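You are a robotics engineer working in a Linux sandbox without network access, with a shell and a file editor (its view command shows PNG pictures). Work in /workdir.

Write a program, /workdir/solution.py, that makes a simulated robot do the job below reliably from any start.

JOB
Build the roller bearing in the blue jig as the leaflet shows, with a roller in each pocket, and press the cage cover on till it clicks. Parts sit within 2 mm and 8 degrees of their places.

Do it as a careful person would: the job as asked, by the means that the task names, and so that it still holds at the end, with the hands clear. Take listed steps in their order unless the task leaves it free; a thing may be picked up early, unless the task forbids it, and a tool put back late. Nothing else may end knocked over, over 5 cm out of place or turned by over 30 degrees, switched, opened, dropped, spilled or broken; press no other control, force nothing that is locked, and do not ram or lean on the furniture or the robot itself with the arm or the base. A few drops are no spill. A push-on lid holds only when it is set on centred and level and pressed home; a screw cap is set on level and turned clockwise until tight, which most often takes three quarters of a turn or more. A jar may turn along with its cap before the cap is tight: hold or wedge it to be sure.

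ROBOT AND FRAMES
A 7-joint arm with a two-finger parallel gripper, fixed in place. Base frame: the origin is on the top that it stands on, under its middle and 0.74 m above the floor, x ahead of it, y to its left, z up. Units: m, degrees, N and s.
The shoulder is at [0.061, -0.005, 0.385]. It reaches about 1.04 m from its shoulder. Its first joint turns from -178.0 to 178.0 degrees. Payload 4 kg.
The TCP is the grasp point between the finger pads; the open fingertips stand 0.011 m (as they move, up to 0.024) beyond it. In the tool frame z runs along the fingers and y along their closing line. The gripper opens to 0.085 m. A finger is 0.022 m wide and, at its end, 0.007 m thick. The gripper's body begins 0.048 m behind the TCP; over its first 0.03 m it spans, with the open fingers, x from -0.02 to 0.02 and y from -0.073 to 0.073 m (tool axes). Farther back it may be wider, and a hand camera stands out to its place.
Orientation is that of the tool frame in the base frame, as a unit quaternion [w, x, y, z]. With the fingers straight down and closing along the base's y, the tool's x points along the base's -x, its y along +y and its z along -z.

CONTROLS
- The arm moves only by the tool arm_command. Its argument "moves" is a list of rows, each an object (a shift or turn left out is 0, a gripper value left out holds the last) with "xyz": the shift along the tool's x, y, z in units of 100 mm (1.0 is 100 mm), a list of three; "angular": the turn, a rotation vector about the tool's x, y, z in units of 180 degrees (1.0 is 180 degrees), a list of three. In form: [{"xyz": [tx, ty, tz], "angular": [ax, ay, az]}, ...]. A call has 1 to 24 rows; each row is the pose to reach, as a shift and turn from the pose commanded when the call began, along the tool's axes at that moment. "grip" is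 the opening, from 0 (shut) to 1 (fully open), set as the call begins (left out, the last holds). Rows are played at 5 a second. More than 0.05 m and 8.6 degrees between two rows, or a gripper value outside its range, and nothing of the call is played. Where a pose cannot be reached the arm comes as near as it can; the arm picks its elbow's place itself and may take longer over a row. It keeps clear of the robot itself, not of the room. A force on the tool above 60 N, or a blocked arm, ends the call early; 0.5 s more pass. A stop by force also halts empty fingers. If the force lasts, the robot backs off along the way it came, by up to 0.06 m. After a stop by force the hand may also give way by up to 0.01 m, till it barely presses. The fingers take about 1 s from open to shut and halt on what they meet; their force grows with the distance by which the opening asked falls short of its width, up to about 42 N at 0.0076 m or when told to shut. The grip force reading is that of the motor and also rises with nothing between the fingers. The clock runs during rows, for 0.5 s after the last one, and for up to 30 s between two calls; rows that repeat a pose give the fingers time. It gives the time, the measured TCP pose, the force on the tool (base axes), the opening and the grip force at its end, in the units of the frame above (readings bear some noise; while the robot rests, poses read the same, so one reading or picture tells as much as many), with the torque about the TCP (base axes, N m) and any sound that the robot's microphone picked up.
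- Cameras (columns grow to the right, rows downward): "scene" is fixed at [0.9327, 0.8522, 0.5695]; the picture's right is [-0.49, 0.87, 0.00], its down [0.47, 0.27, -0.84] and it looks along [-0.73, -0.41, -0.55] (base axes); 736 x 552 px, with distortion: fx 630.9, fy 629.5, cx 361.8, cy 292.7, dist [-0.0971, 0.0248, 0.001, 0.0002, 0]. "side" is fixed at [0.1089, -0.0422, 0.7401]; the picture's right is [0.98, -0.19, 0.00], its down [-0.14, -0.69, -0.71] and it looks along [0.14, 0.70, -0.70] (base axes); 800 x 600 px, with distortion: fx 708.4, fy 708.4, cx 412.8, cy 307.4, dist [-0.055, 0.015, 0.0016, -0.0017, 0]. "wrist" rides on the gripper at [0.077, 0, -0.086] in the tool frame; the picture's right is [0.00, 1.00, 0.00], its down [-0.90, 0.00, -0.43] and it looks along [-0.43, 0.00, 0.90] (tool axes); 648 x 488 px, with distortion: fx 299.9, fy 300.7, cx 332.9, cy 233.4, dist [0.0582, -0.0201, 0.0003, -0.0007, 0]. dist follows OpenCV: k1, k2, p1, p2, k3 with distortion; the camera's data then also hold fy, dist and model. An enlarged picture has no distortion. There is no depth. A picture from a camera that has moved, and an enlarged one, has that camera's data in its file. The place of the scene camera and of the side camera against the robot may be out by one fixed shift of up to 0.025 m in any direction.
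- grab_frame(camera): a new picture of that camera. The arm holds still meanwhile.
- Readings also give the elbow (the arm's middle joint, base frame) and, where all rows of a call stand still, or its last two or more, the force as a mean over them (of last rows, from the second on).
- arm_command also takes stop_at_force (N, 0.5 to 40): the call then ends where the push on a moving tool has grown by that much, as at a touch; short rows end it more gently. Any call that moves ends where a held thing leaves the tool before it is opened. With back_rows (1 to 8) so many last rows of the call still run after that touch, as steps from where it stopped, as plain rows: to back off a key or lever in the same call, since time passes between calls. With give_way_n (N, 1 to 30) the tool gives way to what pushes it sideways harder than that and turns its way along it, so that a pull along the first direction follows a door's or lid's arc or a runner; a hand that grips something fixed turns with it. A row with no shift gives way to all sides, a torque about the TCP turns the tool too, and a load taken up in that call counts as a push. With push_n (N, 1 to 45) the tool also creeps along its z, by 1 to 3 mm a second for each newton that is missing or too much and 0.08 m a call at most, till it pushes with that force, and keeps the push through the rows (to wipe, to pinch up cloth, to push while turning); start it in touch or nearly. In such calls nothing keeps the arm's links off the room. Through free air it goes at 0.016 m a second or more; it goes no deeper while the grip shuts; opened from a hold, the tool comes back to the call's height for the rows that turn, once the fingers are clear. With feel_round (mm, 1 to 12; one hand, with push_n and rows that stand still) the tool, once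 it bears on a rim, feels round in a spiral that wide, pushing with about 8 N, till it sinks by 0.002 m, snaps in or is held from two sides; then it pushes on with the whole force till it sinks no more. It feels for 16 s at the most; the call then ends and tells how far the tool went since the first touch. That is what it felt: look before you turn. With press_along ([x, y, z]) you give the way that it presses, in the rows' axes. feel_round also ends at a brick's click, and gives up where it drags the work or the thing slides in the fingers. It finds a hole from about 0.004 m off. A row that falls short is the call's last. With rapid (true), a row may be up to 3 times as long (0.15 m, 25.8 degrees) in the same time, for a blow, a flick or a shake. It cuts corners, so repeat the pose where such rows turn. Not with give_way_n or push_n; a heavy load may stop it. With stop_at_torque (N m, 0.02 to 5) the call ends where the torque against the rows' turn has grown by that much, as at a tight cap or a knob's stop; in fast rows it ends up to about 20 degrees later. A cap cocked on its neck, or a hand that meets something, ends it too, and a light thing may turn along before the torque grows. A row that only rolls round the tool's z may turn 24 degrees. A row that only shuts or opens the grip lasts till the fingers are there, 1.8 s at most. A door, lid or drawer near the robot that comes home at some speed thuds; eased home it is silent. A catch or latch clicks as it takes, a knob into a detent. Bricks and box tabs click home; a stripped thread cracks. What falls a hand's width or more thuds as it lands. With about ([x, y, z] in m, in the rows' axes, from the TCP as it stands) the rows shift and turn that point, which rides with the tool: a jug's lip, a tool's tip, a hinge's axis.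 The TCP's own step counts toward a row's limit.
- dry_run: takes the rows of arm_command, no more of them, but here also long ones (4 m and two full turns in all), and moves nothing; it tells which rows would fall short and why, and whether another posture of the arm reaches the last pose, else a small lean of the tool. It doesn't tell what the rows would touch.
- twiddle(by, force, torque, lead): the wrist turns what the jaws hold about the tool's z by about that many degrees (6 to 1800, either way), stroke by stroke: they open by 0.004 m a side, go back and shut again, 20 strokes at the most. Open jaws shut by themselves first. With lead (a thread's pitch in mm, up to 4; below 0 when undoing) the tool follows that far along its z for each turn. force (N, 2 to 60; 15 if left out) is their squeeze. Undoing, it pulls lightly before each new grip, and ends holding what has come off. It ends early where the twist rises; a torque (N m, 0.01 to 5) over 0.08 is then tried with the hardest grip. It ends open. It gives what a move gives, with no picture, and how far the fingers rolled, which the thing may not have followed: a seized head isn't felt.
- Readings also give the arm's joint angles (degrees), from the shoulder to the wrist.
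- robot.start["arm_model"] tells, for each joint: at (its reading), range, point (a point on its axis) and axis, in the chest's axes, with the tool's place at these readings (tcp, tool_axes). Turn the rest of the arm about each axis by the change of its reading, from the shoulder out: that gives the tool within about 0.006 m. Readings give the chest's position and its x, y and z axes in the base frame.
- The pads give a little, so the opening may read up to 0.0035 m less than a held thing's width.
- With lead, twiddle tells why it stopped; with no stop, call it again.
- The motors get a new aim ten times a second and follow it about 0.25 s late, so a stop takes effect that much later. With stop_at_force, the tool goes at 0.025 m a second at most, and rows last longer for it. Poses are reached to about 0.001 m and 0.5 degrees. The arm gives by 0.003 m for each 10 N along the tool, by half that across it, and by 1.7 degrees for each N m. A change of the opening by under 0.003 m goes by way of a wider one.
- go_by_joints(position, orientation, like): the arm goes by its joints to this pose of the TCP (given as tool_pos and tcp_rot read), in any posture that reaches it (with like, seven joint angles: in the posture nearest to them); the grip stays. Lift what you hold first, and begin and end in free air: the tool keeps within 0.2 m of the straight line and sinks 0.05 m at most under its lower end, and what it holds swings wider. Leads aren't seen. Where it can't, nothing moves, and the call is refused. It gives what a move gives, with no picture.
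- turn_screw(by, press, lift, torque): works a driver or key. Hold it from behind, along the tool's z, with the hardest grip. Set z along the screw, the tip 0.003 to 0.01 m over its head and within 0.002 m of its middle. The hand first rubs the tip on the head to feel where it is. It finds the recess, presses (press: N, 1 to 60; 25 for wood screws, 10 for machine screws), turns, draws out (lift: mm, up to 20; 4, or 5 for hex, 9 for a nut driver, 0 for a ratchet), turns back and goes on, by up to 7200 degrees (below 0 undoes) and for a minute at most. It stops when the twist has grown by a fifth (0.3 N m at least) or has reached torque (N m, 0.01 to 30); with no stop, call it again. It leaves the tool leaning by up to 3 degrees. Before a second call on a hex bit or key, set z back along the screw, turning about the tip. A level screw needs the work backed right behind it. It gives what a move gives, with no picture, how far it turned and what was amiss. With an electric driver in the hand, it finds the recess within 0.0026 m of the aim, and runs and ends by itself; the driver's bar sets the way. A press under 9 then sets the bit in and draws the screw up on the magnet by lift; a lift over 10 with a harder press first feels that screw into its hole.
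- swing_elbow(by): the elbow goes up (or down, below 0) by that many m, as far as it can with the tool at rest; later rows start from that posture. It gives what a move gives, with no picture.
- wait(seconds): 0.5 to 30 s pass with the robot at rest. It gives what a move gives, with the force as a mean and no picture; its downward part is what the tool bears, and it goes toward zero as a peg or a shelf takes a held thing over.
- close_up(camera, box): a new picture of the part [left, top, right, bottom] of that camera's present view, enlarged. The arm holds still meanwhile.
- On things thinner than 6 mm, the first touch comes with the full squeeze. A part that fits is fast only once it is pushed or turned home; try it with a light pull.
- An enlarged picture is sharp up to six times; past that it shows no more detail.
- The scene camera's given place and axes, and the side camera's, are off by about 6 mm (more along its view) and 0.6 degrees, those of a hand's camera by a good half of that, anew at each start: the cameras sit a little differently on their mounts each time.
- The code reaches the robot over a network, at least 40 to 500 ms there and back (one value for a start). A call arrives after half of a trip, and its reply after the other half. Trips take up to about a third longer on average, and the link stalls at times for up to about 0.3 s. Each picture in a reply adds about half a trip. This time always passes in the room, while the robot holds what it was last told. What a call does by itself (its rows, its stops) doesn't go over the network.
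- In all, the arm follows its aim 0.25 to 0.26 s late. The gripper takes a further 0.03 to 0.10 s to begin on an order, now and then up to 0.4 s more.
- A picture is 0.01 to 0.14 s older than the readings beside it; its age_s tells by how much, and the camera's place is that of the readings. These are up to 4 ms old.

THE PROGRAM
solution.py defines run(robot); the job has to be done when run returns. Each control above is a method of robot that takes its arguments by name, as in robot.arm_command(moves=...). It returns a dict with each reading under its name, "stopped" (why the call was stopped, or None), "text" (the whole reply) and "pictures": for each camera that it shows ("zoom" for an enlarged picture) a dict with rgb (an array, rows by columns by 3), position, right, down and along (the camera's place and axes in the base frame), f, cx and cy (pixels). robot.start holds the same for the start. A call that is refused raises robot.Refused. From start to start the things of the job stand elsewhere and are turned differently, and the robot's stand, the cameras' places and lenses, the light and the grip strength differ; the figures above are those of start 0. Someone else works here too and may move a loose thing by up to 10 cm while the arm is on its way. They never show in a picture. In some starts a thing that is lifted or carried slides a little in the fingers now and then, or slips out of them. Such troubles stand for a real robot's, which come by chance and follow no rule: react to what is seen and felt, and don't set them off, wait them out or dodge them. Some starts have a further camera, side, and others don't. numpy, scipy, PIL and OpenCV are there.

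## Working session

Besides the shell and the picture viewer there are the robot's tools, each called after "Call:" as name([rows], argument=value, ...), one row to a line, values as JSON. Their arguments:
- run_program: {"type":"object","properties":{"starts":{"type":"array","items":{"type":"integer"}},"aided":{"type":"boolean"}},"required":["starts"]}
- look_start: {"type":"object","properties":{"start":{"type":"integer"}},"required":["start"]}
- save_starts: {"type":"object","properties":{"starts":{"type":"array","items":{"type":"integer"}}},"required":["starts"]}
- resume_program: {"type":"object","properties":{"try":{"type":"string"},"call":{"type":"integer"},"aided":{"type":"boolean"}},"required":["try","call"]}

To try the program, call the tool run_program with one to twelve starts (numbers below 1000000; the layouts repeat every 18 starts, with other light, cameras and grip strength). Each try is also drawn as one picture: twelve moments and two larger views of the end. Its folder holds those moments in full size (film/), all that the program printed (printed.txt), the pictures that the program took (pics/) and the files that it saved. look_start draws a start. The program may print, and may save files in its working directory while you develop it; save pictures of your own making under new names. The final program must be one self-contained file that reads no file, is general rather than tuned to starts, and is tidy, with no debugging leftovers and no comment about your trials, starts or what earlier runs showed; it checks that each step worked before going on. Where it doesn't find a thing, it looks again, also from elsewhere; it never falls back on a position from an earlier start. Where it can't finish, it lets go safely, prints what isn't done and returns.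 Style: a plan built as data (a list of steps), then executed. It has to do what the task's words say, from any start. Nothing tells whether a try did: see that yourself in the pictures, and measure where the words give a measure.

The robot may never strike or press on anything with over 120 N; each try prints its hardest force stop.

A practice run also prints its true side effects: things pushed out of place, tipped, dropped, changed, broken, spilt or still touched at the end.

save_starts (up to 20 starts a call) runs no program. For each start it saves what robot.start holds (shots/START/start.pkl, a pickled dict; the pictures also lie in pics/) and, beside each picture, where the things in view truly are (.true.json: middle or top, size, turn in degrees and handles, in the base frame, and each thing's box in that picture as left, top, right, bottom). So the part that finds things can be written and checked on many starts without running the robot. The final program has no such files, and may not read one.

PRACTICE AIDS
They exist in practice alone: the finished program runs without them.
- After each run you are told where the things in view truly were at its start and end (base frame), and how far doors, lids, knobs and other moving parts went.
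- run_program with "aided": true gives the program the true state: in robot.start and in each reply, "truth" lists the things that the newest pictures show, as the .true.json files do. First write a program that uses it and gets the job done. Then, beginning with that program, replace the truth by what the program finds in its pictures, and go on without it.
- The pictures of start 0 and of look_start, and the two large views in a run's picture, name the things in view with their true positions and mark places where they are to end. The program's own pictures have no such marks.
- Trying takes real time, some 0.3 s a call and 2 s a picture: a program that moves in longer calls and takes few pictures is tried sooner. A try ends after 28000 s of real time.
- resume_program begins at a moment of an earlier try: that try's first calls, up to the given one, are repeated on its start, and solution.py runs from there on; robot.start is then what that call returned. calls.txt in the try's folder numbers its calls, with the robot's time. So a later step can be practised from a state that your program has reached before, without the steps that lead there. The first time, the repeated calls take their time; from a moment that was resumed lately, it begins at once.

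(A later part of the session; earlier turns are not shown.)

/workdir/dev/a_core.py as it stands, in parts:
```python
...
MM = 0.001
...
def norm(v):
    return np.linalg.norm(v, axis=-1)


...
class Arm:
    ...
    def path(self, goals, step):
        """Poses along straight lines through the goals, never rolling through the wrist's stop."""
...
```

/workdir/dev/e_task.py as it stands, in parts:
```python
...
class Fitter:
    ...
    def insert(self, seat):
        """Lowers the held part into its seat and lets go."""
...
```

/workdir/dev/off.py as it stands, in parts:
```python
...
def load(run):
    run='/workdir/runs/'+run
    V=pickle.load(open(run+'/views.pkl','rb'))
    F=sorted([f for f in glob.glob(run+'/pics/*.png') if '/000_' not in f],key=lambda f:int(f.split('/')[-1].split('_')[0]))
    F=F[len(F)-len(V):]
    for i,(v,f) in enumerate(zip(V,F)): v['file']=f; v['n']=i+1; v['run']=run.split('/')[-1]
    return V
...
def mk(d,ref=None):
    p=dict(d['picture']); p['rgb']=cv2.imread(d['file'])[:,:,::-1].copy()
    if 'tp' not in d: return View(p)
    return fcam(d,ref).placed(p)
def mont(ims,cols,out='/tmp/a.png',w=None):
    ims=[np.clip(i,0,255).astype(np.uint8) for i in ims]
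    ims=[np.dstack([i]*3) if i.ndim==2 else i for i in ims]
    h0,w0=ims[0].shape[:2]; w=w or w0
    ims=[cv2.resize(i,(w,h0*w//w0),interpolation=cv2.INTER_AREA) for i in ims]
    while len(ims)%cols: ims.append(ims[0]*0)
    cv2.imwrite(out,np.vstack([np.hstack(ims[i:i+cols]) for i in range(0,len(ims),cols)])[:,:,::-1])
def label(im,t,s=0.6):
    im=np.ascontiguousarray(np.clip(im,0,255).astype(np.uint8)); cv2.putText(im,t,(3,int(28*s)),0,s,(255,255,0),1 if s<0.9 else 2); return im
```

Call:
run_program(starts=[0,1,5,9], aided=true)

```text
start 0: the program ran to its end; ended at 584 s after 462 calls; force stops 0; side effects: none; picture: runs/007_start0/film.png
truly, at the start (base frame, m): outer ring middle [0.136, 0.333, 0.014], turned -136.0 degrees; brass cage middle [0.046, 0.544, 0.012], turned 118.0 degrees; steel roller middle [0.092, 0.458, 0.01], turned -121.0 degrees; steel roller middle [0.176, 0.393, 0.01], turned 24.0 degrees; steel roller middle [0.226, 0.642, 0.01], turned -65.0 degrees; steel roller middle [0.198, 0.692, 0.01], turned -75.0 degrees; steel roller middle [0.447, 0.564, 0.01], turned 104.0 degrees; steel roller middle [0.416, 0.65, 0.01], turned 90.0 degrees; steel roller middle [0.195, 0.626, 0.007], turned -85.0 degrees; steel roller middle [0.401, 0.798, 0.01], turned 90.0 degrees; inner ring middle [0.007, 0.384, 0.017], turned 150.0 degrees; bronze cage cover middle [0.45, 0.734, 0.017], turned 81.0 degrees; drilled beech board middle [0.383, 0.555, 0.008], turned 71.0 degrees
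truly, at the end (base frame, m): outer ring middle [0.2, 0.507, 0.034], turned -136.0 degrees; brass cage middle [0.2, 0.508, 0.032], turned 132.0 degrees; steel roller middle [0.218, 0.488, 0.034], turned -73.0 degrees; steel roller middle [0.181, 0.49, 0.034], turned -19.0 degrees; steel roller middle [0.219, 0.525, 0.034], turned -105.0 degrees; steel roller middle [0.199, 0.481, 0.034], turned -63.0 degrees; steel roller middle [0.182, 0.527, 0.034], turned -101.0 degrees; steel roller middle [0.174, 0.509, 0.034], turned 24.0 degrees; steel roller middle [0.201, 0.533, 0.034], turned -75.0 degrees; steel roller middle [0.226, 0.506, 0.034], turned 24.0 degrees; inner ring middle [0.2, 0.507, 0.037], turned 127.0 degrees; bronze cage cover middle [0.2, 0.508, 0.047], turned 133.0 degrees; drilled beech board middle [0.383, 0.555, 0.008], turned 71.0 degrees; leaflet middle [-0.08, 0.705, 0.133], turned 58.0 degrees; ribbed beech block middle [0.45, 0.733, 0.007], turned 81.0 degrees; bronze guide bush middle [-0.11, 0.233, 0.013], turned 45.0 degrees
press the cover on till it clicks the arm was stopped (stopped in row 4: the held thing left the tool; the commanded pose is now the measured one)
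press the cover on till it clicks the arm was stopped (stopped in row 4: the held thing left the tool; the commanded pose is now the measured one)
press the cover on till it clicks the arm was stopped (stopped in row 4: the held thing left the tool; the commanded pose is now the measured one)

start 1: the program ran to its end; ended at 562 s after 464 calls; force stops 0; side effects: none; picture: runs/007_start1/film.png
truly, at the start (base frame, m): outer ring middle [0.362, -0.042, 0.014], turned 50.0 degrees; brass cage middle [0.115, -0.231, 0.012], turned 0.0 degrees; steel roller middle [0.3, -0.267, 0.01], turned 74.0 degrees; steel roller middle [0.446, -0.225, 0.018], turned -124.0 degrees; steel roller middle [0.363, -0.14, 0.018], turned -21.0 degrees; steel roller middle [0.512, -0.252, 0.01], turned -155.0 degrees; steel roller middle [0.26, -0.173, 0.01], turned 61.0 degrees; steel roller middle [0.271, -0.21, 0.01], turned 29.0 degrees; steel roller middle [0.834, -0.226, 0.01], turned 25.0 degrees; steel roller middle [0.587, -0.099, 0.01], turned 20.0 degrees; inner ring middle [0.368, -0.32, 0.017], turned -148.0 degrees; bronze cage cover middle [0.77, -0.182, 0.017], turned 1.0 degrees; leaflet middle [0.46, 0.162, 0.133], turned -9.0 degrees; drilled beech board middle [0.61, -0.188, 0.008], turned 0.0 degrees
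truly, at the end (base frame, m): outer ring middle [0.4, -0.183, 0.034], turned 31.0 degrees; brass cage middle [0.4, -0.183, 0.032], turned 46.0 degrees; steel roller middle [0.374, -0.184, 0.034], turned 126.0 degrees; steel roller middle [0.418, -0.165, 0.034], turned -30.0 degrees; steel roller middle [0.382, -0.165, 0.034], turned -7.0 degrees; steel roller middle [0.426, -0.183, 0.034], turned -179.0 degrees; steel roller middle [0.401, -0.209, 0.034], turned 16.0 degrees; steel roller middle [0.382, -0.202, 0.034], turned 129.0 degrees; steel roller middle [0.419, -0.201, 0.034], turned -14.0 degrees; steel roller middle [0.4, -0.157, 0.034], turned -54.0 degrees; inner ring middle [0.4, -0.183, 0.037], turned -131.0 degrees; bronze cage cover middle [0.4, -0.183, 0.047], turned 48.0 degrees; drilled beech board middle [0.61, -0.188, 0.008], turned 0.0 degrees; leaflet middle [0.46, 0.162, 0.133], turned -9.0 degrees; ribbed beech block middle [0.77, -0.182, 0.007], turned 1.0 degrees; bronze guide bush middle [-0.013, -0.158, 0.013], turned 0.0 degrees
press the cover on till it clicks the arm was stopped (stopped in row 4: the held thing left the tool; the commanded pose is now the measured one)
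press the cover on till it clicks the arm was stopped (stopped in row 4: the held thing left the tool; the commanded pose is now the measured one)
press the cover on till it clicks the arm was stopped (stopped in row 4: the held thing left the tool; the commanded pose is now the measured one)

start 5: the program ran to its end; ended at 529 s after 411 calls; force stops 0; side effects: none; picture: runs/007_start5/film.png
truly, at the start (base frame, m): outer ring middle [0.378, 0.315, 0.014], turned 174.0 degrees; brass cage middle [0.413, 0.097, 0.012], turned 131.0 degrees; steel roller middle [0.703, 0.126, 0.01], turned 151.0 degrees; steel roller middle [0.723, 0.313, 0.01], turned 133.0 degrees; steel roller middle [0.595, 0.225, 0.01], turned 15.0 degrees; steel roller middle [0.693, 0.275, 0.01], turned 113.0 degrees; steel roller middle [0.571, 0.148, 0.01], turned -7.0 degrees; steel roller middle [0.948, 0.142, 0.01], turned -139.0 degrees; steel roller middle [0.905, 0.275, 0.01], turned -88.0 degrees; steel roller middle [0.552, 0.243, 0.018], turned -178.0 degrees; inner ring middle [0.39, 0.201, 0.017], turned -150.0 degrees; bronze cage cover middle [0.817, 0.084, 0.017], turned -20.0 degrees; bronze guide bush middle [0.087, 0.242, 0.013], turned 0.0 degrees; bronze guide bush middle [0.025, 0.242, 0.013], turned 0.0 degrees; leaflet middle [0.564, 0.485, 0.133], turned 3.0 degrees; black press shank middle [-0.061, 0.267, 0.046], turned 0.0 degrees
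truly, at the end (base frame, m): outer ring middle [0.5, 0.217, 0.034], turned 156.0 degrees; brass cage middle [0.5, 0.217, 0.032], turned -179.0 degrees; steel roller middle [0.525, 0.218, 0.034], turned 139.0 degrees; steel roller middle [0.518, 0.236, 0.034], turned 147.0 degrees; steel roller middle [0.474, 0.217, 0.034], turned -14.0 degrees; steel roller middle [0.518, 0.199, 0.034], turned -23.0 degrees; steel roller middle [0.5, 0.192, 0.034], turned 14.0 degrees; steel roller middle [0.499, 0.243, 0.034], turned -57.0 degrees; steel roller middle [0.905, 0.275, 0.01], turned -88.0 degrees; steel roller middle [0.482, 0.199, 0.034], turned -170.0 degrees; inner ring middle [0.39, 0.201, 0.017], turned -150.0 degrees; bronze cage cover middle [0.817, 0.084, 0.017], turned -20.0 degrees; drilled beech board middle [0.71, 0.212, 0.008], turned 0.0 degrees; ribbed beech block middle [0.817, 0.084, 0.007], turned -20.0 degrees; leaflet middle [0.564, 0.485, 0.133], turned 3.0 degrees; small orange bin middle [0.94, 0.632, 0.05], turned 4.0 degrees
put a roller in pocket 7 the roller is no longer where it was
put a roller in pocket 8 the roller is no longer where it was
put a roller in pocket 8 the roller is no longer where it was
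put a roller in pocket 8 the roller is not where it was sighted

start 9: the program ran to its end; ended at 284 s after 183 calls; force stops 0; side effects: none; picture: runs/007_start9/film.png
truly, at the start (base frame, m): outer ring middle [0.289, -0.406, 0.014], turned 123.0 degrees; brass cage middle [0.264, -0.029, 0.012], turned -139.0 degrees; steel roller middle [0.439, -0.199, 0.01], turned -25.0 degrees; steel roller middle [0.616, -0.301, 0.01], turned 149.0 degrees; steel roller middle [0.373, -0.258, 0.01], turned 133.0 degrees; steel roller middle [0.671, -0.139, 0.01], turned -172.0 degrees; steel roller middle [0.354, -0.104, 0.01], turned -91.0 degrees; steel roller middle [0.556, -0.317, 0.01], turned 153.0 degrees; steel roller middle [0.759, -0.121, 0.01], turned -91.0 degrees; steel roller middle [0.485, -0.042, 0.01], turned -175.0 degrees; inner ring middle [0.275, -0.301, 0.017], turned 161.0 degrees; bronze cage cover middle [0.745, -0.288, 0.017], turned -8.0 degrees; leaflet middle [0.364, 0.156, 0.133], turned 1.0 degrees; drilled beech board middle [0.564, -0.159, 0.008], turned -5.0 degrees; small orange bin middle [0.79, 0.232, 0.05], turned 4.0 degrees
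truly, at the end (base frame, m): outer ring middle [0.35, -0.183, 0.034], turned 152.0 degrees; brass cage middle [0.405, -0.047, 0.012], turned 117.0 degrees; steel roller middle [0.439, -0.199, 0.01], turned -25.0 degrees; steel roller middle [0.616, -0.301, 0.01], turned 149.0 degrees; steel roller middle [0.373, -0.258, 0.01], turned 133.0 degrees; steel roller middle [0.671, -0.139, 0.01], turned -172.0 degrees; steel roller middle [0.353, -0.104, 0.01], turned -90.0 degrees; steel roller middle [0.556, -0.317, 0.01], turned 153.0 degrees; steel roller middle [0.759, -0.121, 0.01], turned -91.0 degrees; steel roller middle [0.485, -0.042, 0.01], turned -175.0 degrees; inner ring middle [0.275, -0.301, 0.017], turned 161.0 degrees; bronze cage cover middle [0.745, -0.288, 0.017], turned -8.0 degrees; leaflet middle [0.364, 0.156, 0.133], turned 1.0 degrees; drilled beech board middle [0.564, -0.159, 0.008], turned -5.0 degrees; ribbed beech block middle [0.745, -0.288, 0.007], turned -8.0 degrees
set the cage in the outer ring the arm was stopped (stopped in row 8: the held thing left the tool; the commanded pose is now the measured one)
set the cage in the outer ring the cage is not where it was sighted
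set the cage in the outer ring the cage is not where it was sighted
```

```bash
cd /workdir; grep -v "dry" runs/007_start1/debug.txt | cut -c1-260 | head -64; grep dry runs/007_start1/debug.txt | head -2; grep -h dry runs/007*/debug.txt | sed 's/^[^ ]* //' | sed 's/[0-9]\+/N/g' | sort | uniq -c | cut -c1-400
```

```text
[0|v0] STEP find the jig 0
[19|v9] calib 30 [-1.55  0.71 -1.09] [0.27 0.1  0.25] 0.12 [ 400.08 -182.97    4.  ] -0.06
[19|v9] STEP find the parts 0
[52|v25] board [ 611.47 -188.03    8.  ] -0.17 0.75 [(np.float32(0.68), ([ 771.51, -181.58]), 1), (np.float32(0.05), ([ 114.03, -217.85]), 100)] 335
[52|v25] sighted [('cage', 1.64, [117.0, -232.0, 0.0]), ('cage cover', 2.51, [772.0, -182.0, 14.0]), ('outer ring', 2.16, [363.0, -42.0, 0.0]), ('inner ring', 1.63, [369.0, -321.0, 0.0]), ('roller', 1.58, [261.0, -174.0, 0.0]), ('roller', 1.54, [273.0, -211.0,
[52|v25] STEP set the outer ring in the jig 0
[56|v27] examine outer ring [0.63]
[56|v27] examined <outer ring [360.99 -41.73  13.01] tilt 0.0 m 0.62 err [-1.   0.3 -1. ]>
[57|v27] best pose 0.00 Grip(cost=(0.0), width=0.07959999999999999, yaw=(6.152285613280011), tilt=(0.0), low=(-0.002), ahead=(-0.010999988799999999))
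[59|v28] last look <outer ring [361.44 -41.27  13.32] tilt 0.0 m 0.98 err [-0.6  0.7 -0.7]>
[62|v28]   reply: ['mean force: [-0.03, 0.24, 0.7]'] [0.3616, -0.0416, 0.0246] [0.3, 0.0, 1.3]
[62|v28] gripped 79.80 31.20 [ 0.16 -0.33  0.23] [-0.2  -0.29 11.28] [0.3, 0.0, 1.3]
[63|v29] in grip <outer ring [361.33 -41.37  13.21] tilt 0.0 m 0.95 err [-0.7  0.6 -0.8]>
[66|v30] held 79.80 [-0.29 -0.17 11.39] [(([ 0.03, -0.01, -0.02]), ([-0.07,  0.07, -0.  ]), 0.97), (([ 0.14, -0.01, -0.13]), ([-0.07,  0.2 , -0.  ]), 0.97)] <outer ring [ 400.97 -179.52   55.52] tilt 0.2 m 0.97 err [-0.   0.5 -0.5]>
[67|v30] over [-0.43 -0.    0.12]
[69|v31] lowered [-0.83 -0.3  -0.68] [0.6, 0.0, -3.4] 0.00
[70|v31]   reply: ['mean force: [0.04, 0.15, -1.12]'] [0.3997, -0.1839, 0.0447] [-0.2, 0.3, 0.0]
[75|v33] inspect <outer ring [ 399.95 -183.33   33.78] tilt 0.5 m 0.71 err [-0.   0.7 -0.2]> [-0.13 -0.36 33.78]
[75|v33] STEP set the cage in the outer ring 0
[79|v35] examine cage [0.77]
[79|v35] examined <cage [ 115.19 -230.44   11.6 ] tilt 0.0 yaw 44.7 m 0.97 err [ 0.2  0.6 -0.4] tyaw 0.0>
[80|v35] best pose 3.60 Grip(cost=(3.5235987755982987), width=0.0582, yaw=(4.706708392669628), tilt=(-0.17453292519943295), low=(0.003221629157329115), ahead=(-0.01008618819238403))
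[82|v36] last look <cage [ 115.25 -230.09   11.14] tilt 0.0 yaw 44.6 m 0.98 err [ 0.3  0.9 -0.9] tyaw 0.0>
[85|v36]   reply: ['mean force: [-0.13, -0.2, 0.13]'] [0.1152, -0.2322, 0.0363] [0.3, -0.5, 0.5]
[85|v36] gripped 56.90 18.70 [-0.04  0.5   0.98] [ 2.32 -0.12 25.14] [0.3, -0.5, 0.5]
[86|v37] in grip <cage [ 115.3  -229.8    11.26] tilt 0.0 yaw 44.6 m 0.97 err [ 0.3  1.2 -0.7] tyaw 0.0>
[88|v37] best pose 0.62 (([ 0.36, -0.04,  0.  ]), 0)
[90|v38] held 56.90 [ 2.01 -0.17 25.08] [(([0.03, 0.03, 0.02]), ([-0.08,  0.02,  0.01]), 0.99), (([ 0.07,  0.03, -0.02]), ([-0.08,  0.06,  0.01]), 0.99)] <cage [360.34 -45.19  27.53] tilt 0.0 yaw 37.2 m 0.99 err [-0.7 -0.2 -1.5] tyaw 37.0>
[92|v38]   reply: ['stopped in row 10: the force on the tool'] [0.3629, -0.0454, 0.0364] [-0.2, 0.3, 0.0]
[92|v38] parked [360.54 -44.99  11.33] [360. -45.   0.]
[93|v38]   reply: ['mean force: [-0.07, 0.03, 0.14]'] [0.3623, -0.0447, 0.0363] [-0.1, -0.1, 0.2]
[98|v40] examine cage [0.57]
[98|v40] examined <cage [361.14 -45.16  11.22] tilt 0.0 yaw 37.2 m 0.97 err [ 0.1 -0.2 -0.8] tyaw 37.0>
[99|v40] best pose 0.00 Grip(cost=(0.0), width=0.0582, yaw=(6.146850160734833), tilt=(0.0), low=(0.006), ahead=(-0.010999995799999999))
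[101|v41] last look <cage [361.23 -45.33  11.34] tilt 0.0 yaw 37.2 m 0.98 err [ 0.2 -0.3 -0.7] tyaw 37.0>
[104|v41]   reply: ['mean force: [-0.08, 0.06, 0.26]'] [0.3609, -0.0455, 0.0378] [0.5, -0.5, -1.2]
[104|v41] gripped 56.70 19.60 [-0.33 -0.17  1.13] [ 0.3  -0.16 26.46] [0.5, -0.5, -1.2]
[105|v42] in grip <cage [360.71 -45.29  11.21] tilt 0.0 yaw 37.1 m 0.98 err [-0.3  0.7 -0.8] tyaw 37.0>
[108|v43] held 56.70 [-0.21 -0.13 26.59] [(([-0.  , -0.  ,  0.01]), ([-0.08,  0.03, -0.  ]), 0.95), (([-0.03, -0.  ,  0.05]), ([-0.08,  0.01, -0.  ]), 0.95)] <cage [ 401.39 -183.18   75.59] tilt 0.2 yaw 0.4 m 0.95 err [-0.6  0.8 -1.4] tyaw 0.0>
[109|v43] over [0.21 0.3  0.64]
[111|v44] lowered [ 0.21 -0.1  -0.22] [0.0, -0.1, -1.0] 9.31
[112|v44]   reply: ['mean force: [0.02, -0.1, -0.12]'] [0.4005, -0.1835, 0.0666] [0.4, 0.1, 0.1]
[117|v46] inspect <cage [ 400.12 -183.67   31.67] tilt 0.4 yaw 44.2 m 0.83 err [ 0.1  0.3 -0.3] tyaw 44.0> [ 0.04 -0.7  31.67]
[117|v46] STEP put a roller in pocket 1 0
[121|v48] examine roller [0.81, 0.18]
[121|v48] examined <roller [ 512.09 -251.95    9.65] tilt 0.0 m 1.00 err [ 0.1  0.  -0.3]>
[123|v48] best pose 0.27 Grip(cost=(0.0), width=0.014, yaw=(0.3926990816987239), tilt=(0.0), low=(0.002), ahead=(-0.010999994400000001))
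[125|v49] last look <roller [ 511.87 -252.41    9.58] tilt 0.0 m 1.00 err [-0.1 -0.4 -0.4]>
[128|v49]   reply: ['mean force: [-0.22, 0.45, 0.31]'] [0.511, -0.2525, 0.0363] [0.9, 0.7, 0.6]
[128|v49] gripped 14.00 21.90 [-0.87 -0.09  0.34] [ 0.84  0.25 26.72] [0.9, 0.7, 0.6]
[129|v50] in grip <roller [ 511.66 -252.22    9.58] tilt 0.0 m 0.84 err [-0.3 -0.2 -0.4] ttilt 1>
[132|v51] held 14.00 [ 0.72 -0.01 26.72] [(([ 0.01, -0.02,  0.01]), ([0.03, 0.03, 0.  ]), 0.91), (([ 0.02, -0.01,  0.04]), ([0.02, 0.18, 0.  ]), 0.91)] <roller [ 426.27 -185.26   74.87] tilt 0.3 m 0.91 err [ 0.3 -0.3 -0.1] ttilt 1>
[133|v51] over [ 0.45 -0.02  0.02]
[135|v52] lowered [-0.45  1.28 -0.69] [-0.2, -1.1, 0.4] 12.16
[136|v52]   reply: ['mean force: [0.42, 0.04, -0.02]'] [0.4248, -0.1827, 0.0722] [0.4, 0.1, 0.0]
[141|v54] inspect <roller [ 425.56 -182.42   33.12] tilt 0.3 m 0.95 err [-0.4  0.6 -0.9]> [25.48  0.55 33.12]
[141|v54] inspect <cage [ 399.95 -182.98   31.35] tilt 0.1 yaw 1.2 m 0.89 err [-0.1  0.  -0.6] tyaw 1.0> [-0.13 -0.01 31.35]
[141|v54] STEP put a roller in pocket 2 0
[145|v56] examine roller [0.47, 0.22, 0.83, 0.23]
[145|v56] examined <roller [ 446.23 -225.01   17.74] tilt 0.0 m 1.00 err [ 0.2 -0.  -0.3]>
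[150|v56] best pose 0.58 Grip(cost=(0.5), width=0.014, yaw=(5.497787143782138), tilt=(0.0), low=(0.002), ahead=(-0.0084999944))
[152|v57] last look <roller [ 446.03 -224.81   17.65] tilt 0.0 m 0.97 err [ 0.   0.2 -0.4]>
[155|v57]   reply: ['mean force: [-0.09, 0.25, 0.31]'] [0.4471, -0.2261, 0.0435] [-0.4, 0.0, 0.3]
[155|v57] gripped 13.80 21.70 [-0.7   0.48 -0.53] [-1.64 -0.22 25.85] [-0.4, 0.0, 0.3]
[57|v27] dry {'stopped': None, 'text': 'every row is in reach', 'every row is in reach': '', 'pictures': {}}
[80|v35] dry {'stopped': None, 'text': 'every row is in reach', 'every row is in reach': '', 'pictures': {}}
     72 dry {'stopped': None, 'text': 'every row is in reach', 'every row is in reach': '', 'pictures': {}}
```

```bash
cd /workdir; grep -v "dry" runs/007_start1/debug.txt | cut -c1-330 | grep -A42 "STEP set the inner"
```

```text
[328|v115] STEP set the inner ring between the rollers 0
[332|v117] examine inner ring [0.73, 0.21]
[332|v117] examined <inner ring [ 368.16 -319.45   16.54] tilt 0.0 m 0.64 err [ 0.2  0.6 -0.5]>
[333|v117] best pose 0.00 Grip(cost=(0.0), width=0.037200000000000004, yaw=(5.497787143782139), tilt=(0.0), low=(0.0085), ahead=(-0.010999994400000001))
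[335|v118] last look <inner ring [ 368.24 -319.42   15.9 ] tilt 0.0 m 0.99 err [ 0.2  0.6 -1.1]>
[338|v118]   reply: ['mean force: [-0.16, -0.16, 0.43]'] [0.3683, -0.3191, 0.0479] [-0.2, -0.1, -0.4]
[338|v118] gripped 37.40 31.10 [0.06 0.32 0.61] [ 0.12  0.29 32.  ] [-0.2, -0.1, -0.4]
[339|v119] in grip <inner ring [ 368.52 -319.12   15.78] tilt 0.0 m 0.95 err [ 0.5 -0.1 -1.2]>
[342|v120] held 37.40 [ 0.11 -0.12 32.12] [(([ 0.01, -0.01,  0.02]), ([-0.01,  0.07, -0.  ]), 0.92), (([ 0.09, -0.  , -0.06]), ([-0.01,  0.2 , -0.  ]), 0.92)] <inner ring [ 401.23 -183.46   80.46] tilt 0.1 m 0.92 err [-0.8  0.5 -0.5]>
[343|v120] over [-0.09 -0.55 -0.09]
[345|v121] lowered [-0.19 -0.25 -1.74] [-0.4, 0.3, -1.8] 2.80
[346|v121]   reply: ['mean force: [-0.08, -0.13, -0.31]'] [0.3997, -0.1833, 0.0699] [0.4, -0.3, 0.4]
[351|v123] inspect <inner ring [ 399.84 -182.91   36.05] tilt 1.8 m 0.64 err [-0.2  0.1 -0.9]> [-0.25  0.07 36.05]
[351|v123] STEP lay the cover on the cage 0
[355|v125] examine cage cover [0.34, 0.45, 0.66]
[355|v125] examined <cage cover [ 770.15 -181.67   15.68] tilt 0.0 m 0.70 err [ 0.1  0.3 -1.3]>
[357|v125] best pose 3.58 Grip(cost=(3.2617993877991496), width=0.0582, yaw=(4.974188368183839), tilt=(0.08726646259971647), low=-0.002, ahead=(-0.010735807890636086))
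[359|v126] last look <cage cover [ 770.74 -181.66   16.54] tilt 0.0 m 0.96 err [ 0.7  0.3 -0.5]>
[362|v126]   reply: ['mean force: [0.24, 0.11, 1.55]'] [0.7684, -0.1804, 0.0351] [0.7, -0.2, 2.2]
[362|v126] gripped 58.40 22.70 [-1.96 -0.15  0.34] [ 0.17 -1.94 18.65] [0.7, -0.2, 2.2]
[363|v127] in grip <cage cover [ 768.94 -181.95   16.17] tilt 0.0 m 0.91 err [-0.1  0.1 -0.8]>
[366|v128] held 58.40 [-0.04 -0.13 19.  ] [(([-0.02, -0.03, -0.01]), ([0.05, 0.13, 0.  ]), 0.93), (([ 0.14, -0.03, -0.23]), ([0.03, 0.56, 0.  ]), 0.92)] <cage cover [ 399.94 -182.67   72.47] tilt 0.1 m 0.93 err [-0.1  0.3 -1.5]>
[367|v128] over [-0.23 -0.03  0.23]
[369|v129] lowered [-0.13 -0.43 -0.64] [-0.1, -0.2, 0.1] 2.80
[370|v129]   reply: ['mean force: [0.02, 0.19, 0.08]'] [0.3985, -0.1828, 0.068] [-0.3, 0.3, -0.7]
[375|v131] inspect <cage cover [ 399.7  -183.35   47.72] tilt 0.2 m 0.97 err [-0.3 -0.3 -1.3]> [-0.38 -0.37 47.72]
[375|v131] STEP press the cover on till it clicks 0
[377|v131]   reply: ['heard: snap', 'stopped in row 14: the force on the tool'] [0.3998, -0.1839, 0.0726] [0.5, 0.0, 1.4]
[377|v131] touch 0.33
[378|v131]   reply: ['mean force: [-3.07, 1.23, 14.32]'] [0.4, -0.184, 0.0724] [-3.9, 1.1, 14.5]
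[378|v131] press 15 0.13 [-3.9, 1.1, 14.5] ['stopped', 'text', 'time_s', 'tool_pos', 'tcp_rot', 'force', 'mean force', 'wrist_torque', 'grip_width', 'grip_force', 'joint angles', 'elbow', "joints allow a turn about the tool's z of", 'chest position', 'chest axes', 'truth', 'pictures']
[379|v131]   reply: ['mean force: [-5.09, 2.44, 24.19]'] [0.4, -0.184, 0.0722] [-4.9, 2.8, 23.7]
[379|v131] press 25 -0.07 [-4.9, 2.8, 23.7] ['stopped', 'text', 'time_s', 'tool_pos', 'tcp_rot', 'force', 'mean force', 'wrist_torque', 'grip_width', 'grip_force', 'joint angles', 'elbow', "joints allow a turn about the tool's z of", 'chest position', 'chest axes', 'truth', 'pictures']
[380|v131]   reply: ['mean force: [-7.12, 3.17, 34.62]'] [0.4001, -0.1841, 0.0721] [-6.8, 3.8, 36.0]
[380|v131] press 35 -0.17 [-6.8, 3.8, 36.0] ['stopped', 'text', 'time_s', 'tool_pos', 'tcp_rot', 'force', 'mean force', 'wrist_torque', 'grip_width', 'grip_force', 'joint angles', 'elbow', "joints allow a turn about the tool's z of", 'chest position', 'chest axes', 'truth', 'pictures']
[381|v131]   reply: ['mean force: [-9.0, 4.04, 44.51]'] [0.4001, -0.1841, 0.0719] [-9.1, 3.9, 44.6]
[381|v131] press 45 -0.37 [-9.1, 3.9, 44.6] ['stopped', 'text', 'time_s', 'tool_pos', 'tcp_rot', 'force', 'mean force', 'wrist_torque', 'grip_width', 'grip_force', 'joint angles', 'elbow', "joints allow a turn about the tool's z of", 'chest position', 'chest axes', 'truth', 'pictures']
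[382|v131]   reply: ['stopped in row 4: the held thing left the tool; the commanded pose is now the measured one'] [0.4013, -0.1837, 0.0773] [0.1, -0.1, 0.6]
[382|v131] TROUBLE the arm was stopped (stopped in row 4: the held thing left the tool; the commanded pose is now the measured one)
[382|v131] STEP press the cover on till it clicks 1
[416|v147] board [ 611.11 -187.95    8.  ] -0.22 0.74 [(np.float32(0.12), ([ 402.03, -184.15]), 62), (np.float32(0.75), ([ 771.71, -181.81]), 1)] 705
[416|v147] sighted [('roller', 1.05, [-6.0, -157.0, 0.0]), ('roller', 0.74, [-126.0, -225.0, 0.0]), ('roller', 0.74, [786.0, -159.0, 0.0]), ('inner ring', 0.7, [834.0, 183.0, 0.0]), ('roller', 0.7, [822.0, 183.0, 0.0]), ('inner ring', 0.7, [189.0, 273.0, 0.0]), ('roller', 0.69, [-120.0, -244.0, 0.0]), ('roller', 0.65, [-24.0, -1
[418|v147]   reply: ['stopped in row 15: the force on the tool'] [0.4006, -0.1823, 0.0727] [0.7, -0.2, 0.6]
```

```bash
cd /workdir; cat > /tmp/t1.py <<'E'
import sys; sys.path.insert(0,'dev')
from off import *
for r in ('007_start1','007_start5'):
    L=[d for d in load(r) if 'tp' in d]
    A=np.vstack([np.hstack([d['tR'],np.eye(3)]) for d in L]); b=np.concatenate([np.array(d['picture']['position'])-d['tp'] for d in L])
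    x=np.linalg.lstsq(A,b,rcond=None)[0]; res=(b-A@x).reshape(-1,3)/MM
    print(r,x/MM,np.percentile(norm(res),[50,90,99,100]),[(d['n'],e.round(1).tolist()) for d,e in zip(L,res) if norm(e)>0.4][:12])
E
python3 /tmp/t1.py; grep -v "dry\|mean force" runs/007_start5/debug.txt | cut -c1-250 | grep -A26 "STEP put a roller in pocket 7 0"; grep -v "dry\|mean force" runs/007_start9/debug.txt | cut -c1-250 | grep -A40 "STEP set the cage in the outer ring 0"
```

```text
007_start1 [ 76.86   0.01 -86.3   -0.06   1.01  -0.4 ] [0.35 0.58 1.82 3.22] [(1, [-0.3, -0.3, 0.3]), (4, [0.3, 0.4, -0.1]), (6, [-0.0, 0.5, -0.2]), (8, [0.2, 0.4, -0.2]), (12, [-0.4, 0.3, -0.1]), (14, [-0.2, -0.4, -0.1]), (15, [0.1, -0.5, 0.1]), (16, [0.5, 0.1, 0.1]), (18, [0.5, -0.3, 0.3]), (23, [0.4, 0.2, 0.2]), (26, [0.3, -0.3, 0.5]), (27, [-0.4, -0.2, 0.2])]
007_start5 [ 76.86   0.03 -84.98  -1.78  -0.27   0.89] [ 0.44  0.9   3.27 15.44] [(2, [-0.5, 0.8, -0.6]), (3, [0.2, 0.1, -0.4]), (6, [-0.0, 0.6, -0.1]), (7, [-0.7, -0.0, -0.4]), (9, [0.1, 0.5, -0.2]), (10, [-0.5, 0.0, -0.2]), (11, [0.4, -0.1, -0.4]), (12, [-0.3, 0.2, 0.2]), (13, [-0.6, -0.3, -0.6]), (14, [0.2, -0.5, -0.2]), (15, [0.4, -0.2, 0.3]), (20, [0.1, 0.4, -0.4])]
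[242|v89] STEP put a roller in pocket 7 0
[246|v91] examine roller [0.6, 0.27]
[246|v91] examined <roller [905.   275.13  10.12] tilt 0.0 m 0.58 err [0.  0.1 0.1]>
[247|v91] best pose 4.85 Grip(cost=(4.832595714594046), width=0.014, yaw=(0.26179938779914896), tilt=(0.6108652381980153), low=(-0.007177222981616738), ahead=(-0.004376398510863288))
[249|v92] last look <roller [904.38 274.22  10.12] tilt 0.0 m 0.15 err [-0.6 -0.8  0.1]>
[249|v92] TROUBLE the roller is no longer where it was
[249|v92] STEP put a roller in pocket 7 1
[283|v108] board [710.04 213.55   8.  ] -0.07 0.77 [(np.float32(0.67), ([817.39,  85.99]), 161), (np.float32(0.12), ([501.87, 218.15]), 51)] 669
[283|v108] sighted [('cage cover', 2.36, [817.0, 86.0, 6.0]), ('inner ring', 2.09, [389.0, 202.0, 0.0]), ('roller', 1.5, [904.0, 277.0, 0.0]), ('roller', 1.49, [947.0, 145.0, 0.0]), ('roller', 1.26, [91.0, 244.0, 0.0]), ('roller', 0.66, [856.0, 557.0
[287|v110] examine roller [0.53, 0.27]
[287|v110] examined <roller [948.35 142.12  10.1 ] tilt 0.0 m 0.56 err [0.4 0.1 0.1]>
[288|v110] best pose 4.84 Grip(cost=(4.832595714594046), width=0.014, yaw=(0.1308996938995747), tilt=(0.6108652381980153), low=(-0.007177222981616738), ahead=(-0.004376398510863288))
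[290|v111] last look <roller [947.67 141.13  10.11] tilt 0.0 m 0.40 err [-0.3 -0.9  0.1]>
[293|v111] gripped 13.40 41.70 [-1.2  -1.51 -0.11] [-2.05 -1.4  21.72] [0.1, 1.1, 0.6]
[294|v112] in grip <roller [949.11 139.35  10.11] tilt 0.0 m 0.62 err [ 1.1 -0.6  0.1]>
[296|v112] best pose 0.47 (([0.69, 0.1 , 0.  ]), 0)
[298|v113] held 13.40 [-1.07  0.55 22.4 ] [(([-0.02,  0.01, -0.01]), ([ 0.01, -0.06,  0.01]), 0.28), (([ 0.01, -0.02, -1.2 ]), ([-0.03,  1.12, -0.01]), 0.91)] <roller [690.19 106.52  23.65] tilt 0.1 m 0.28 err [ 1.2 -0.5 -0.4]>
[300|v113]   reply: ['stopped in row 10: the force on the tool'] [0.6771, 0.1018, 0.029] [-0.5, -0.7, 0.8]
[300|v113] parked [688.94 103.21  10.02] [690. 105.   0.]
[306|v115] examine roller [0.79, 0.16]
[306|v115] examined <roller [688.5  104.27  10.61] tilt 0.0 m 0.71 err [0.5 0.3 0.6]>
[307|v115] best pose 0.01 Grip(cost=(0.0), width=0.014, yaw=(0.13089969389957426), tilt=(0.0), low=(0.002), ahead=(-0.010999994400000001))
[309|v116] last look <roller [688.45 103.92  10.47] tilt 0.0 m 1.00 err [ 0.4 -0.1  0.5]>
[312|v116] gripped 13.70 27.90 [ 0.45 -0.22  0.35] [-0.21 -0.21 26.73] [-0.1, 0.2, 0.2]
[313|v117] in grip <roller [688.75 103.38  10.46] tilt 0.0 m 1.00 err [ 0.8 -0.6  0.5] ttilt 1>
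[316|v118] held 13.70 [ 0.02  0.37 26.74] [(([-0.01, -0.03, -0.  ]), ([ 0.04, -0.02, -0.  ]), 0.72), (([-0.36, -0.05,  0.49]), ([ 0.05, -0.1 , -0.  ]), 0.83)] <roller [500.1  243.61  74.06] tilt 0.2 m 0.72 err [ 1.1 -0.4  1.1] ttilt 1>
[317|v118] over [-0.24  0.72 -0.6 ]
[75|v33] STEP set the cage in the outer ring 0
[79|v35] examine cage [0.56]
[79|v35] examined <cage [262.88 -28.63  10.5 ] tilt 0.0 yaw 40.7 m 0.50 err [-1.1  0.4 -1.5] tyaw 41.0>
[80|v35] best pose 3.80 Grip(cost=(3.7853981633974483), width=0.0582, yaw=(6.2081242956912), tilt=(-0.2617993877991494), low=(0.001858895278359668), ahead=(-0.009485927410144831))
[82|v36] last look <cage [262.32 -28.71  11.57] tilt 0.0 yaw 40.9 m 1.00 err [-1.7  0.3 -0.4] tyaw 41.0>
[85|v36] gripped 56.90 13.10 [ 0.83  0.4  -1.25] [ 1.11  0.44 22.59] [0.6, 0.2, 0.9]
[86|v37] in grip <cage [263.01 -28.09  11.31] tilt 0.0 yaw 40.4 m 0.98 err [-1.  -0.1 -0.7] tyaw 41.0>
[88|v37] best pose 0.28 (([ 0.41, -0.03,  0.  ]), 0)
[90|v38] held 56.90 [ 1.8  -0.24 22.67] [(([0.03, 0.02, 0.01]), ([-0.07,  0.03,  0.02]), 0.99), (([ 0.09,  0.02, -0.07]), ([-0.07,  0.08,  0.02]), 1.0)] <cage [405.17 -30.75  26.79] tilt 0.4 yaw 40.9 m 0.99 err [-0.8  0.2 -0.2] tyaw 41.0>
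[92|v38]   reply: ['stopped in row 11: the force on the tool'] [0.4099, -0.0304, 0.0338] [0.5, 0.0, -0.5]
[92|v38] parked [405.84 -29.92  11.41] [405. -30.   0.]
[98|v40] examine cage [0.66]
[98|v40] examined <cage [406.38 -29.76  11.83] tilt 0.0 yaw 41.1 m 0.67 err [-0.6  0.2 -0.2] tyaw 41.0>
[99|v40] best pose 0.00 Grip(cost=(0.0), width=0.0582, yaw=(6.215412784348827), tilt=(0.0), low=(0.006), ahead=(-0.010999995799999999))
[101|v41] last look <cage [406.09 -29.89  11.37] tilt 0.0 yaw 41.1 m 0.97 err [-0.9  0.1 -0.6] tyaw 41.0>
[104|v41] gripped 56.80 13.90 [ 0.71 -0.91 -0.5 ] [-0.72 -0.82 24.84] [0.3, -0.1, -0.1]
[105|v42] in grip <cage [406.17 -30.49  11.24] tilt 0.0 yaw 41.2 m 1.00 err [-0.8  0.5 -0.8] tyaw 41.0>
[107|v42]   reply: ['stopped in row 8: the held thing left the tool; the commanded pose is now the measured one'] [0.3496, -0.1846, 0.0968] [-0.6, 0.2, 0.2]
[107|v42] TROUBLE the arm was stopped (stopped in row 8: the held thing left the tool; the commanded pose is now the measured one)
[107|v42] STEP set the cage in the outer ring 1
[142|v58] board [ 564.94 -159.24    8.  ] 174.70 0.75 [(np.float32(0.65), ([ 745.88, -287.78]), 172), (np.float32(0.1), ([401.01, -33.17]), 110)] 652
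[142|v58] sighted [('cage', 1.98, [407.0, -45.0, 0.0]), ('cage cover', 2.01, [746.0, -288.0, 14.0]), ('inner ring', 1.78, [276.0, -301.0, 0.0]), ('roller', 1.6, [671.0, -139.0, 0.0]), ('roller', 1.58, [354.0, -103.0, 0.0]), ('roller', 1.51, [759.0, -
[146|v60] examine cage [0.21]
[146|v60] TROUBLE the cage is not where it was sighted
[146|v60] STEP set the cage in the outer ring 2
[179|v76] board [ 564.71 -159.83    8.  ] 174.74 0.76 [(np.float32(0.66), ([ 745.8 , -288.18]), 172), (np.float32(0.11), ([400.24, -35.35]), 119)] 1003
[179|v76] sighted [('cage', 1.97, [407.0, -45.0, 0.0]), ('cage cover', 2.05, [746.0, -288.0, 14.0]), ('inner ring', 1.85, [276.0, -301.0, 0.0]), ('roller', 1.61, [354.0, -103.0, 0.0]), ('roller', 1.59, [671.0, -139.0, 0.0]), ('roller', 1.53, [485.0, 
[183|v78] examine cage [0.17]
[183|v78] TROUBLE the cage is not where it was sighted
```

```bash
cd /workdir; cat > /tmp/t1.py <<'E'
import sys; sys.path.insert(0,'dev')
from off import *
for r in ('007_start1','007_start5','007_start0'):
    L=[d for d in load(r) if 'tp' in d]
    sk=lambda p: -np.cross(np.eye(3),p)
    A=np.vstack([np.hstack([d['tR'],np.eye(3),sk(np.array(d['picture']['position']))]) for d in L]); b=np.concatenate([np.array(d['picture']['position'])-d['tp'] for d in L])
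    x=least_squares(lambda x:(A@x-b)/MM,np.zeros(9),loss='cauchy',f_scale=.3,x_scale=MM).x; res=(b-A@x).reshape(-1,3)/MM
    print(r,x/MM,np.percentile(norm(res),[50,90,99,100]),[(d['n'],e.round(1).tolist()) for d,e in zip(L,res) if norm(e)>0.8][:14])
    print([(d['n'],e.round(2).tolist()) for d,e in zip(L,res)][46:62])
L=load('007_start9'); M=load('007_start5')
mont([label(mk(d).rgb,str(d['n'])) for d in [L[41],L[58],L[59],M[91],M[111],M[112],M[116],M[117],M[118]]],3,w=520)
E
python3 /tmp/t1.py
```

```text
007_start1 [ 76.81  -0.   -86.01   0.01   1.    -0.13  -0.01  -0.14  -0.04] [0.34 0.59 1.88 3.34] [(30, [-0.1, -0.3, -0.8]), (92, [-0.7, 0.9, -0.1]), (105, [-1.2, 1.0, -3.0]), (126, [-1.0, -0.1, -2.9])]
[(47, [-0.15, -0.22, -0.4]), (48, [0.13, -0.37, 0.19]), (49, [-0.11, 0.44, -0.16]), (50, [0.31, 0.11, -0.06]), (51, [-0.12, 0.14, -0.09]), (52, [0.27, -0.06, -0.19]), (53, [-0.14, -0.27, -0.3]), (54, [0.01, 0.37, -0.07]), (55, [0.07, 0.23, 0.71]), (56, [-0.18, -0.03, 0.0]), (57, [-0.38, -0.14, -0.07]), (58, [-0.09, 0.16, 0.43]), (59, [-0.03, -0.12, 0.18]), (60, [0.15, 0.11, 0.32]), (61, [0.65, 0.34, -0.04]), (62, [0.15, 0.24, -0.13])]
007_start5 [ 76.73  -0.03 -86.16  -1.56  -0.11  -0.36  -0.13  -0.04  -0.24] [ 0.38  0.8   3.41 15.83] [(2, [-0.6, 0.8, -0.5]), (24, [-0.3, 0.3, 1.3]), (26, [0.3, -0.8, 0.1]), (41, [0.3, -0.8, -0.1]), (42, [0.1, 0.6, 0.7]), (68, [-0.8, -0.9, -2.5]), (76, [-1.0, 0.3, -2.5]), (92, [0.7, 0.9, 4.2]), (108, [-0.1, -0.9, 0.1]), (110, [0.1, 1.2, -0.3]), (111, [0.0, 0.5, 1.2]), (121, [-0.1, -0.8, -0.1]), (124, [-0.6, -0.8, 0.2]), (135, [-0.8, 0.4, 0.7])]
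[(47, [-0.21, -0.05, 0.2]), (48, [0.11, -0.26, 0.48]), (49, [0.08, -0.39, -0.1]), (50, [-0.28, 0.11, 0.23]), (51, [-0.49, 0.53, -0.01]), (52, [0.2, -0.08, -0.09]), (53, [-0.3, -0.06, 0.2]), (54, [0.13, 0.42, -0.04]), (55, [0.09, 0.16, -0.14]), (56, [0.1, -0.39, -0.2]), (57, [0.0, 0.16, 0.05]), (58, [0.33, -0.19, -0.13]), (59, [0.22, -0.17, 0.27]), (60, [-0.01, 0.01, 0.11]), (61, [0.09, 0.01, 0.01]), (62, [0.26, -0.17, 0.1])]
007_start0 [ 76.73  -0.02 -86.17   0.99   1.07  -0.22  -0.21   0.03  -0.12] [0.36 0.71 1.18 4.87] [(28, [0.6, -0.2, 0.6]), (40, [-0.1, -0.6, -0.6]), (41, [0.7, -0.5, 0.4]), (65, [0.0, -0.6, -1.2]), (72, [0.9, 0.2, 0.5]), (88, [-0.8, 0.3, 0.2]), (105, [1.2, 0.8, 4.7]), (116, [0.8, -0.2, 0.0]), (131, [0.9, -0.4, -0.1])]
[(47, [-0.36, -0.26, 0.02]), (48, [-0.26, -0.1, -0.13]), (49, [0.15, 0.11, -0.28]), (50, [-0.34, -0.03, -0.24]), (51, [-0.17, -0.1, 0.02]), (52, [0.16, 0.13, -0.19]), (53, [-0.03, -0.09, 0.09]), (54, [0.26, 0.15, 0.28]), (55, [0.17, 0.33, -0.35]), (56, [-0.26, 0.12, -0.67]), (57, [-0.34, 0.11, 0.05]), (58, [0.17, -0.09, -0.25]), (59, [-0.33, -0.08, -0.0]), (60, [-0.01, 0.32, 0.15]), (61, [-0.06, -0.14, 0.07]), (62, [0.17, 0.12, 0.02])]
```

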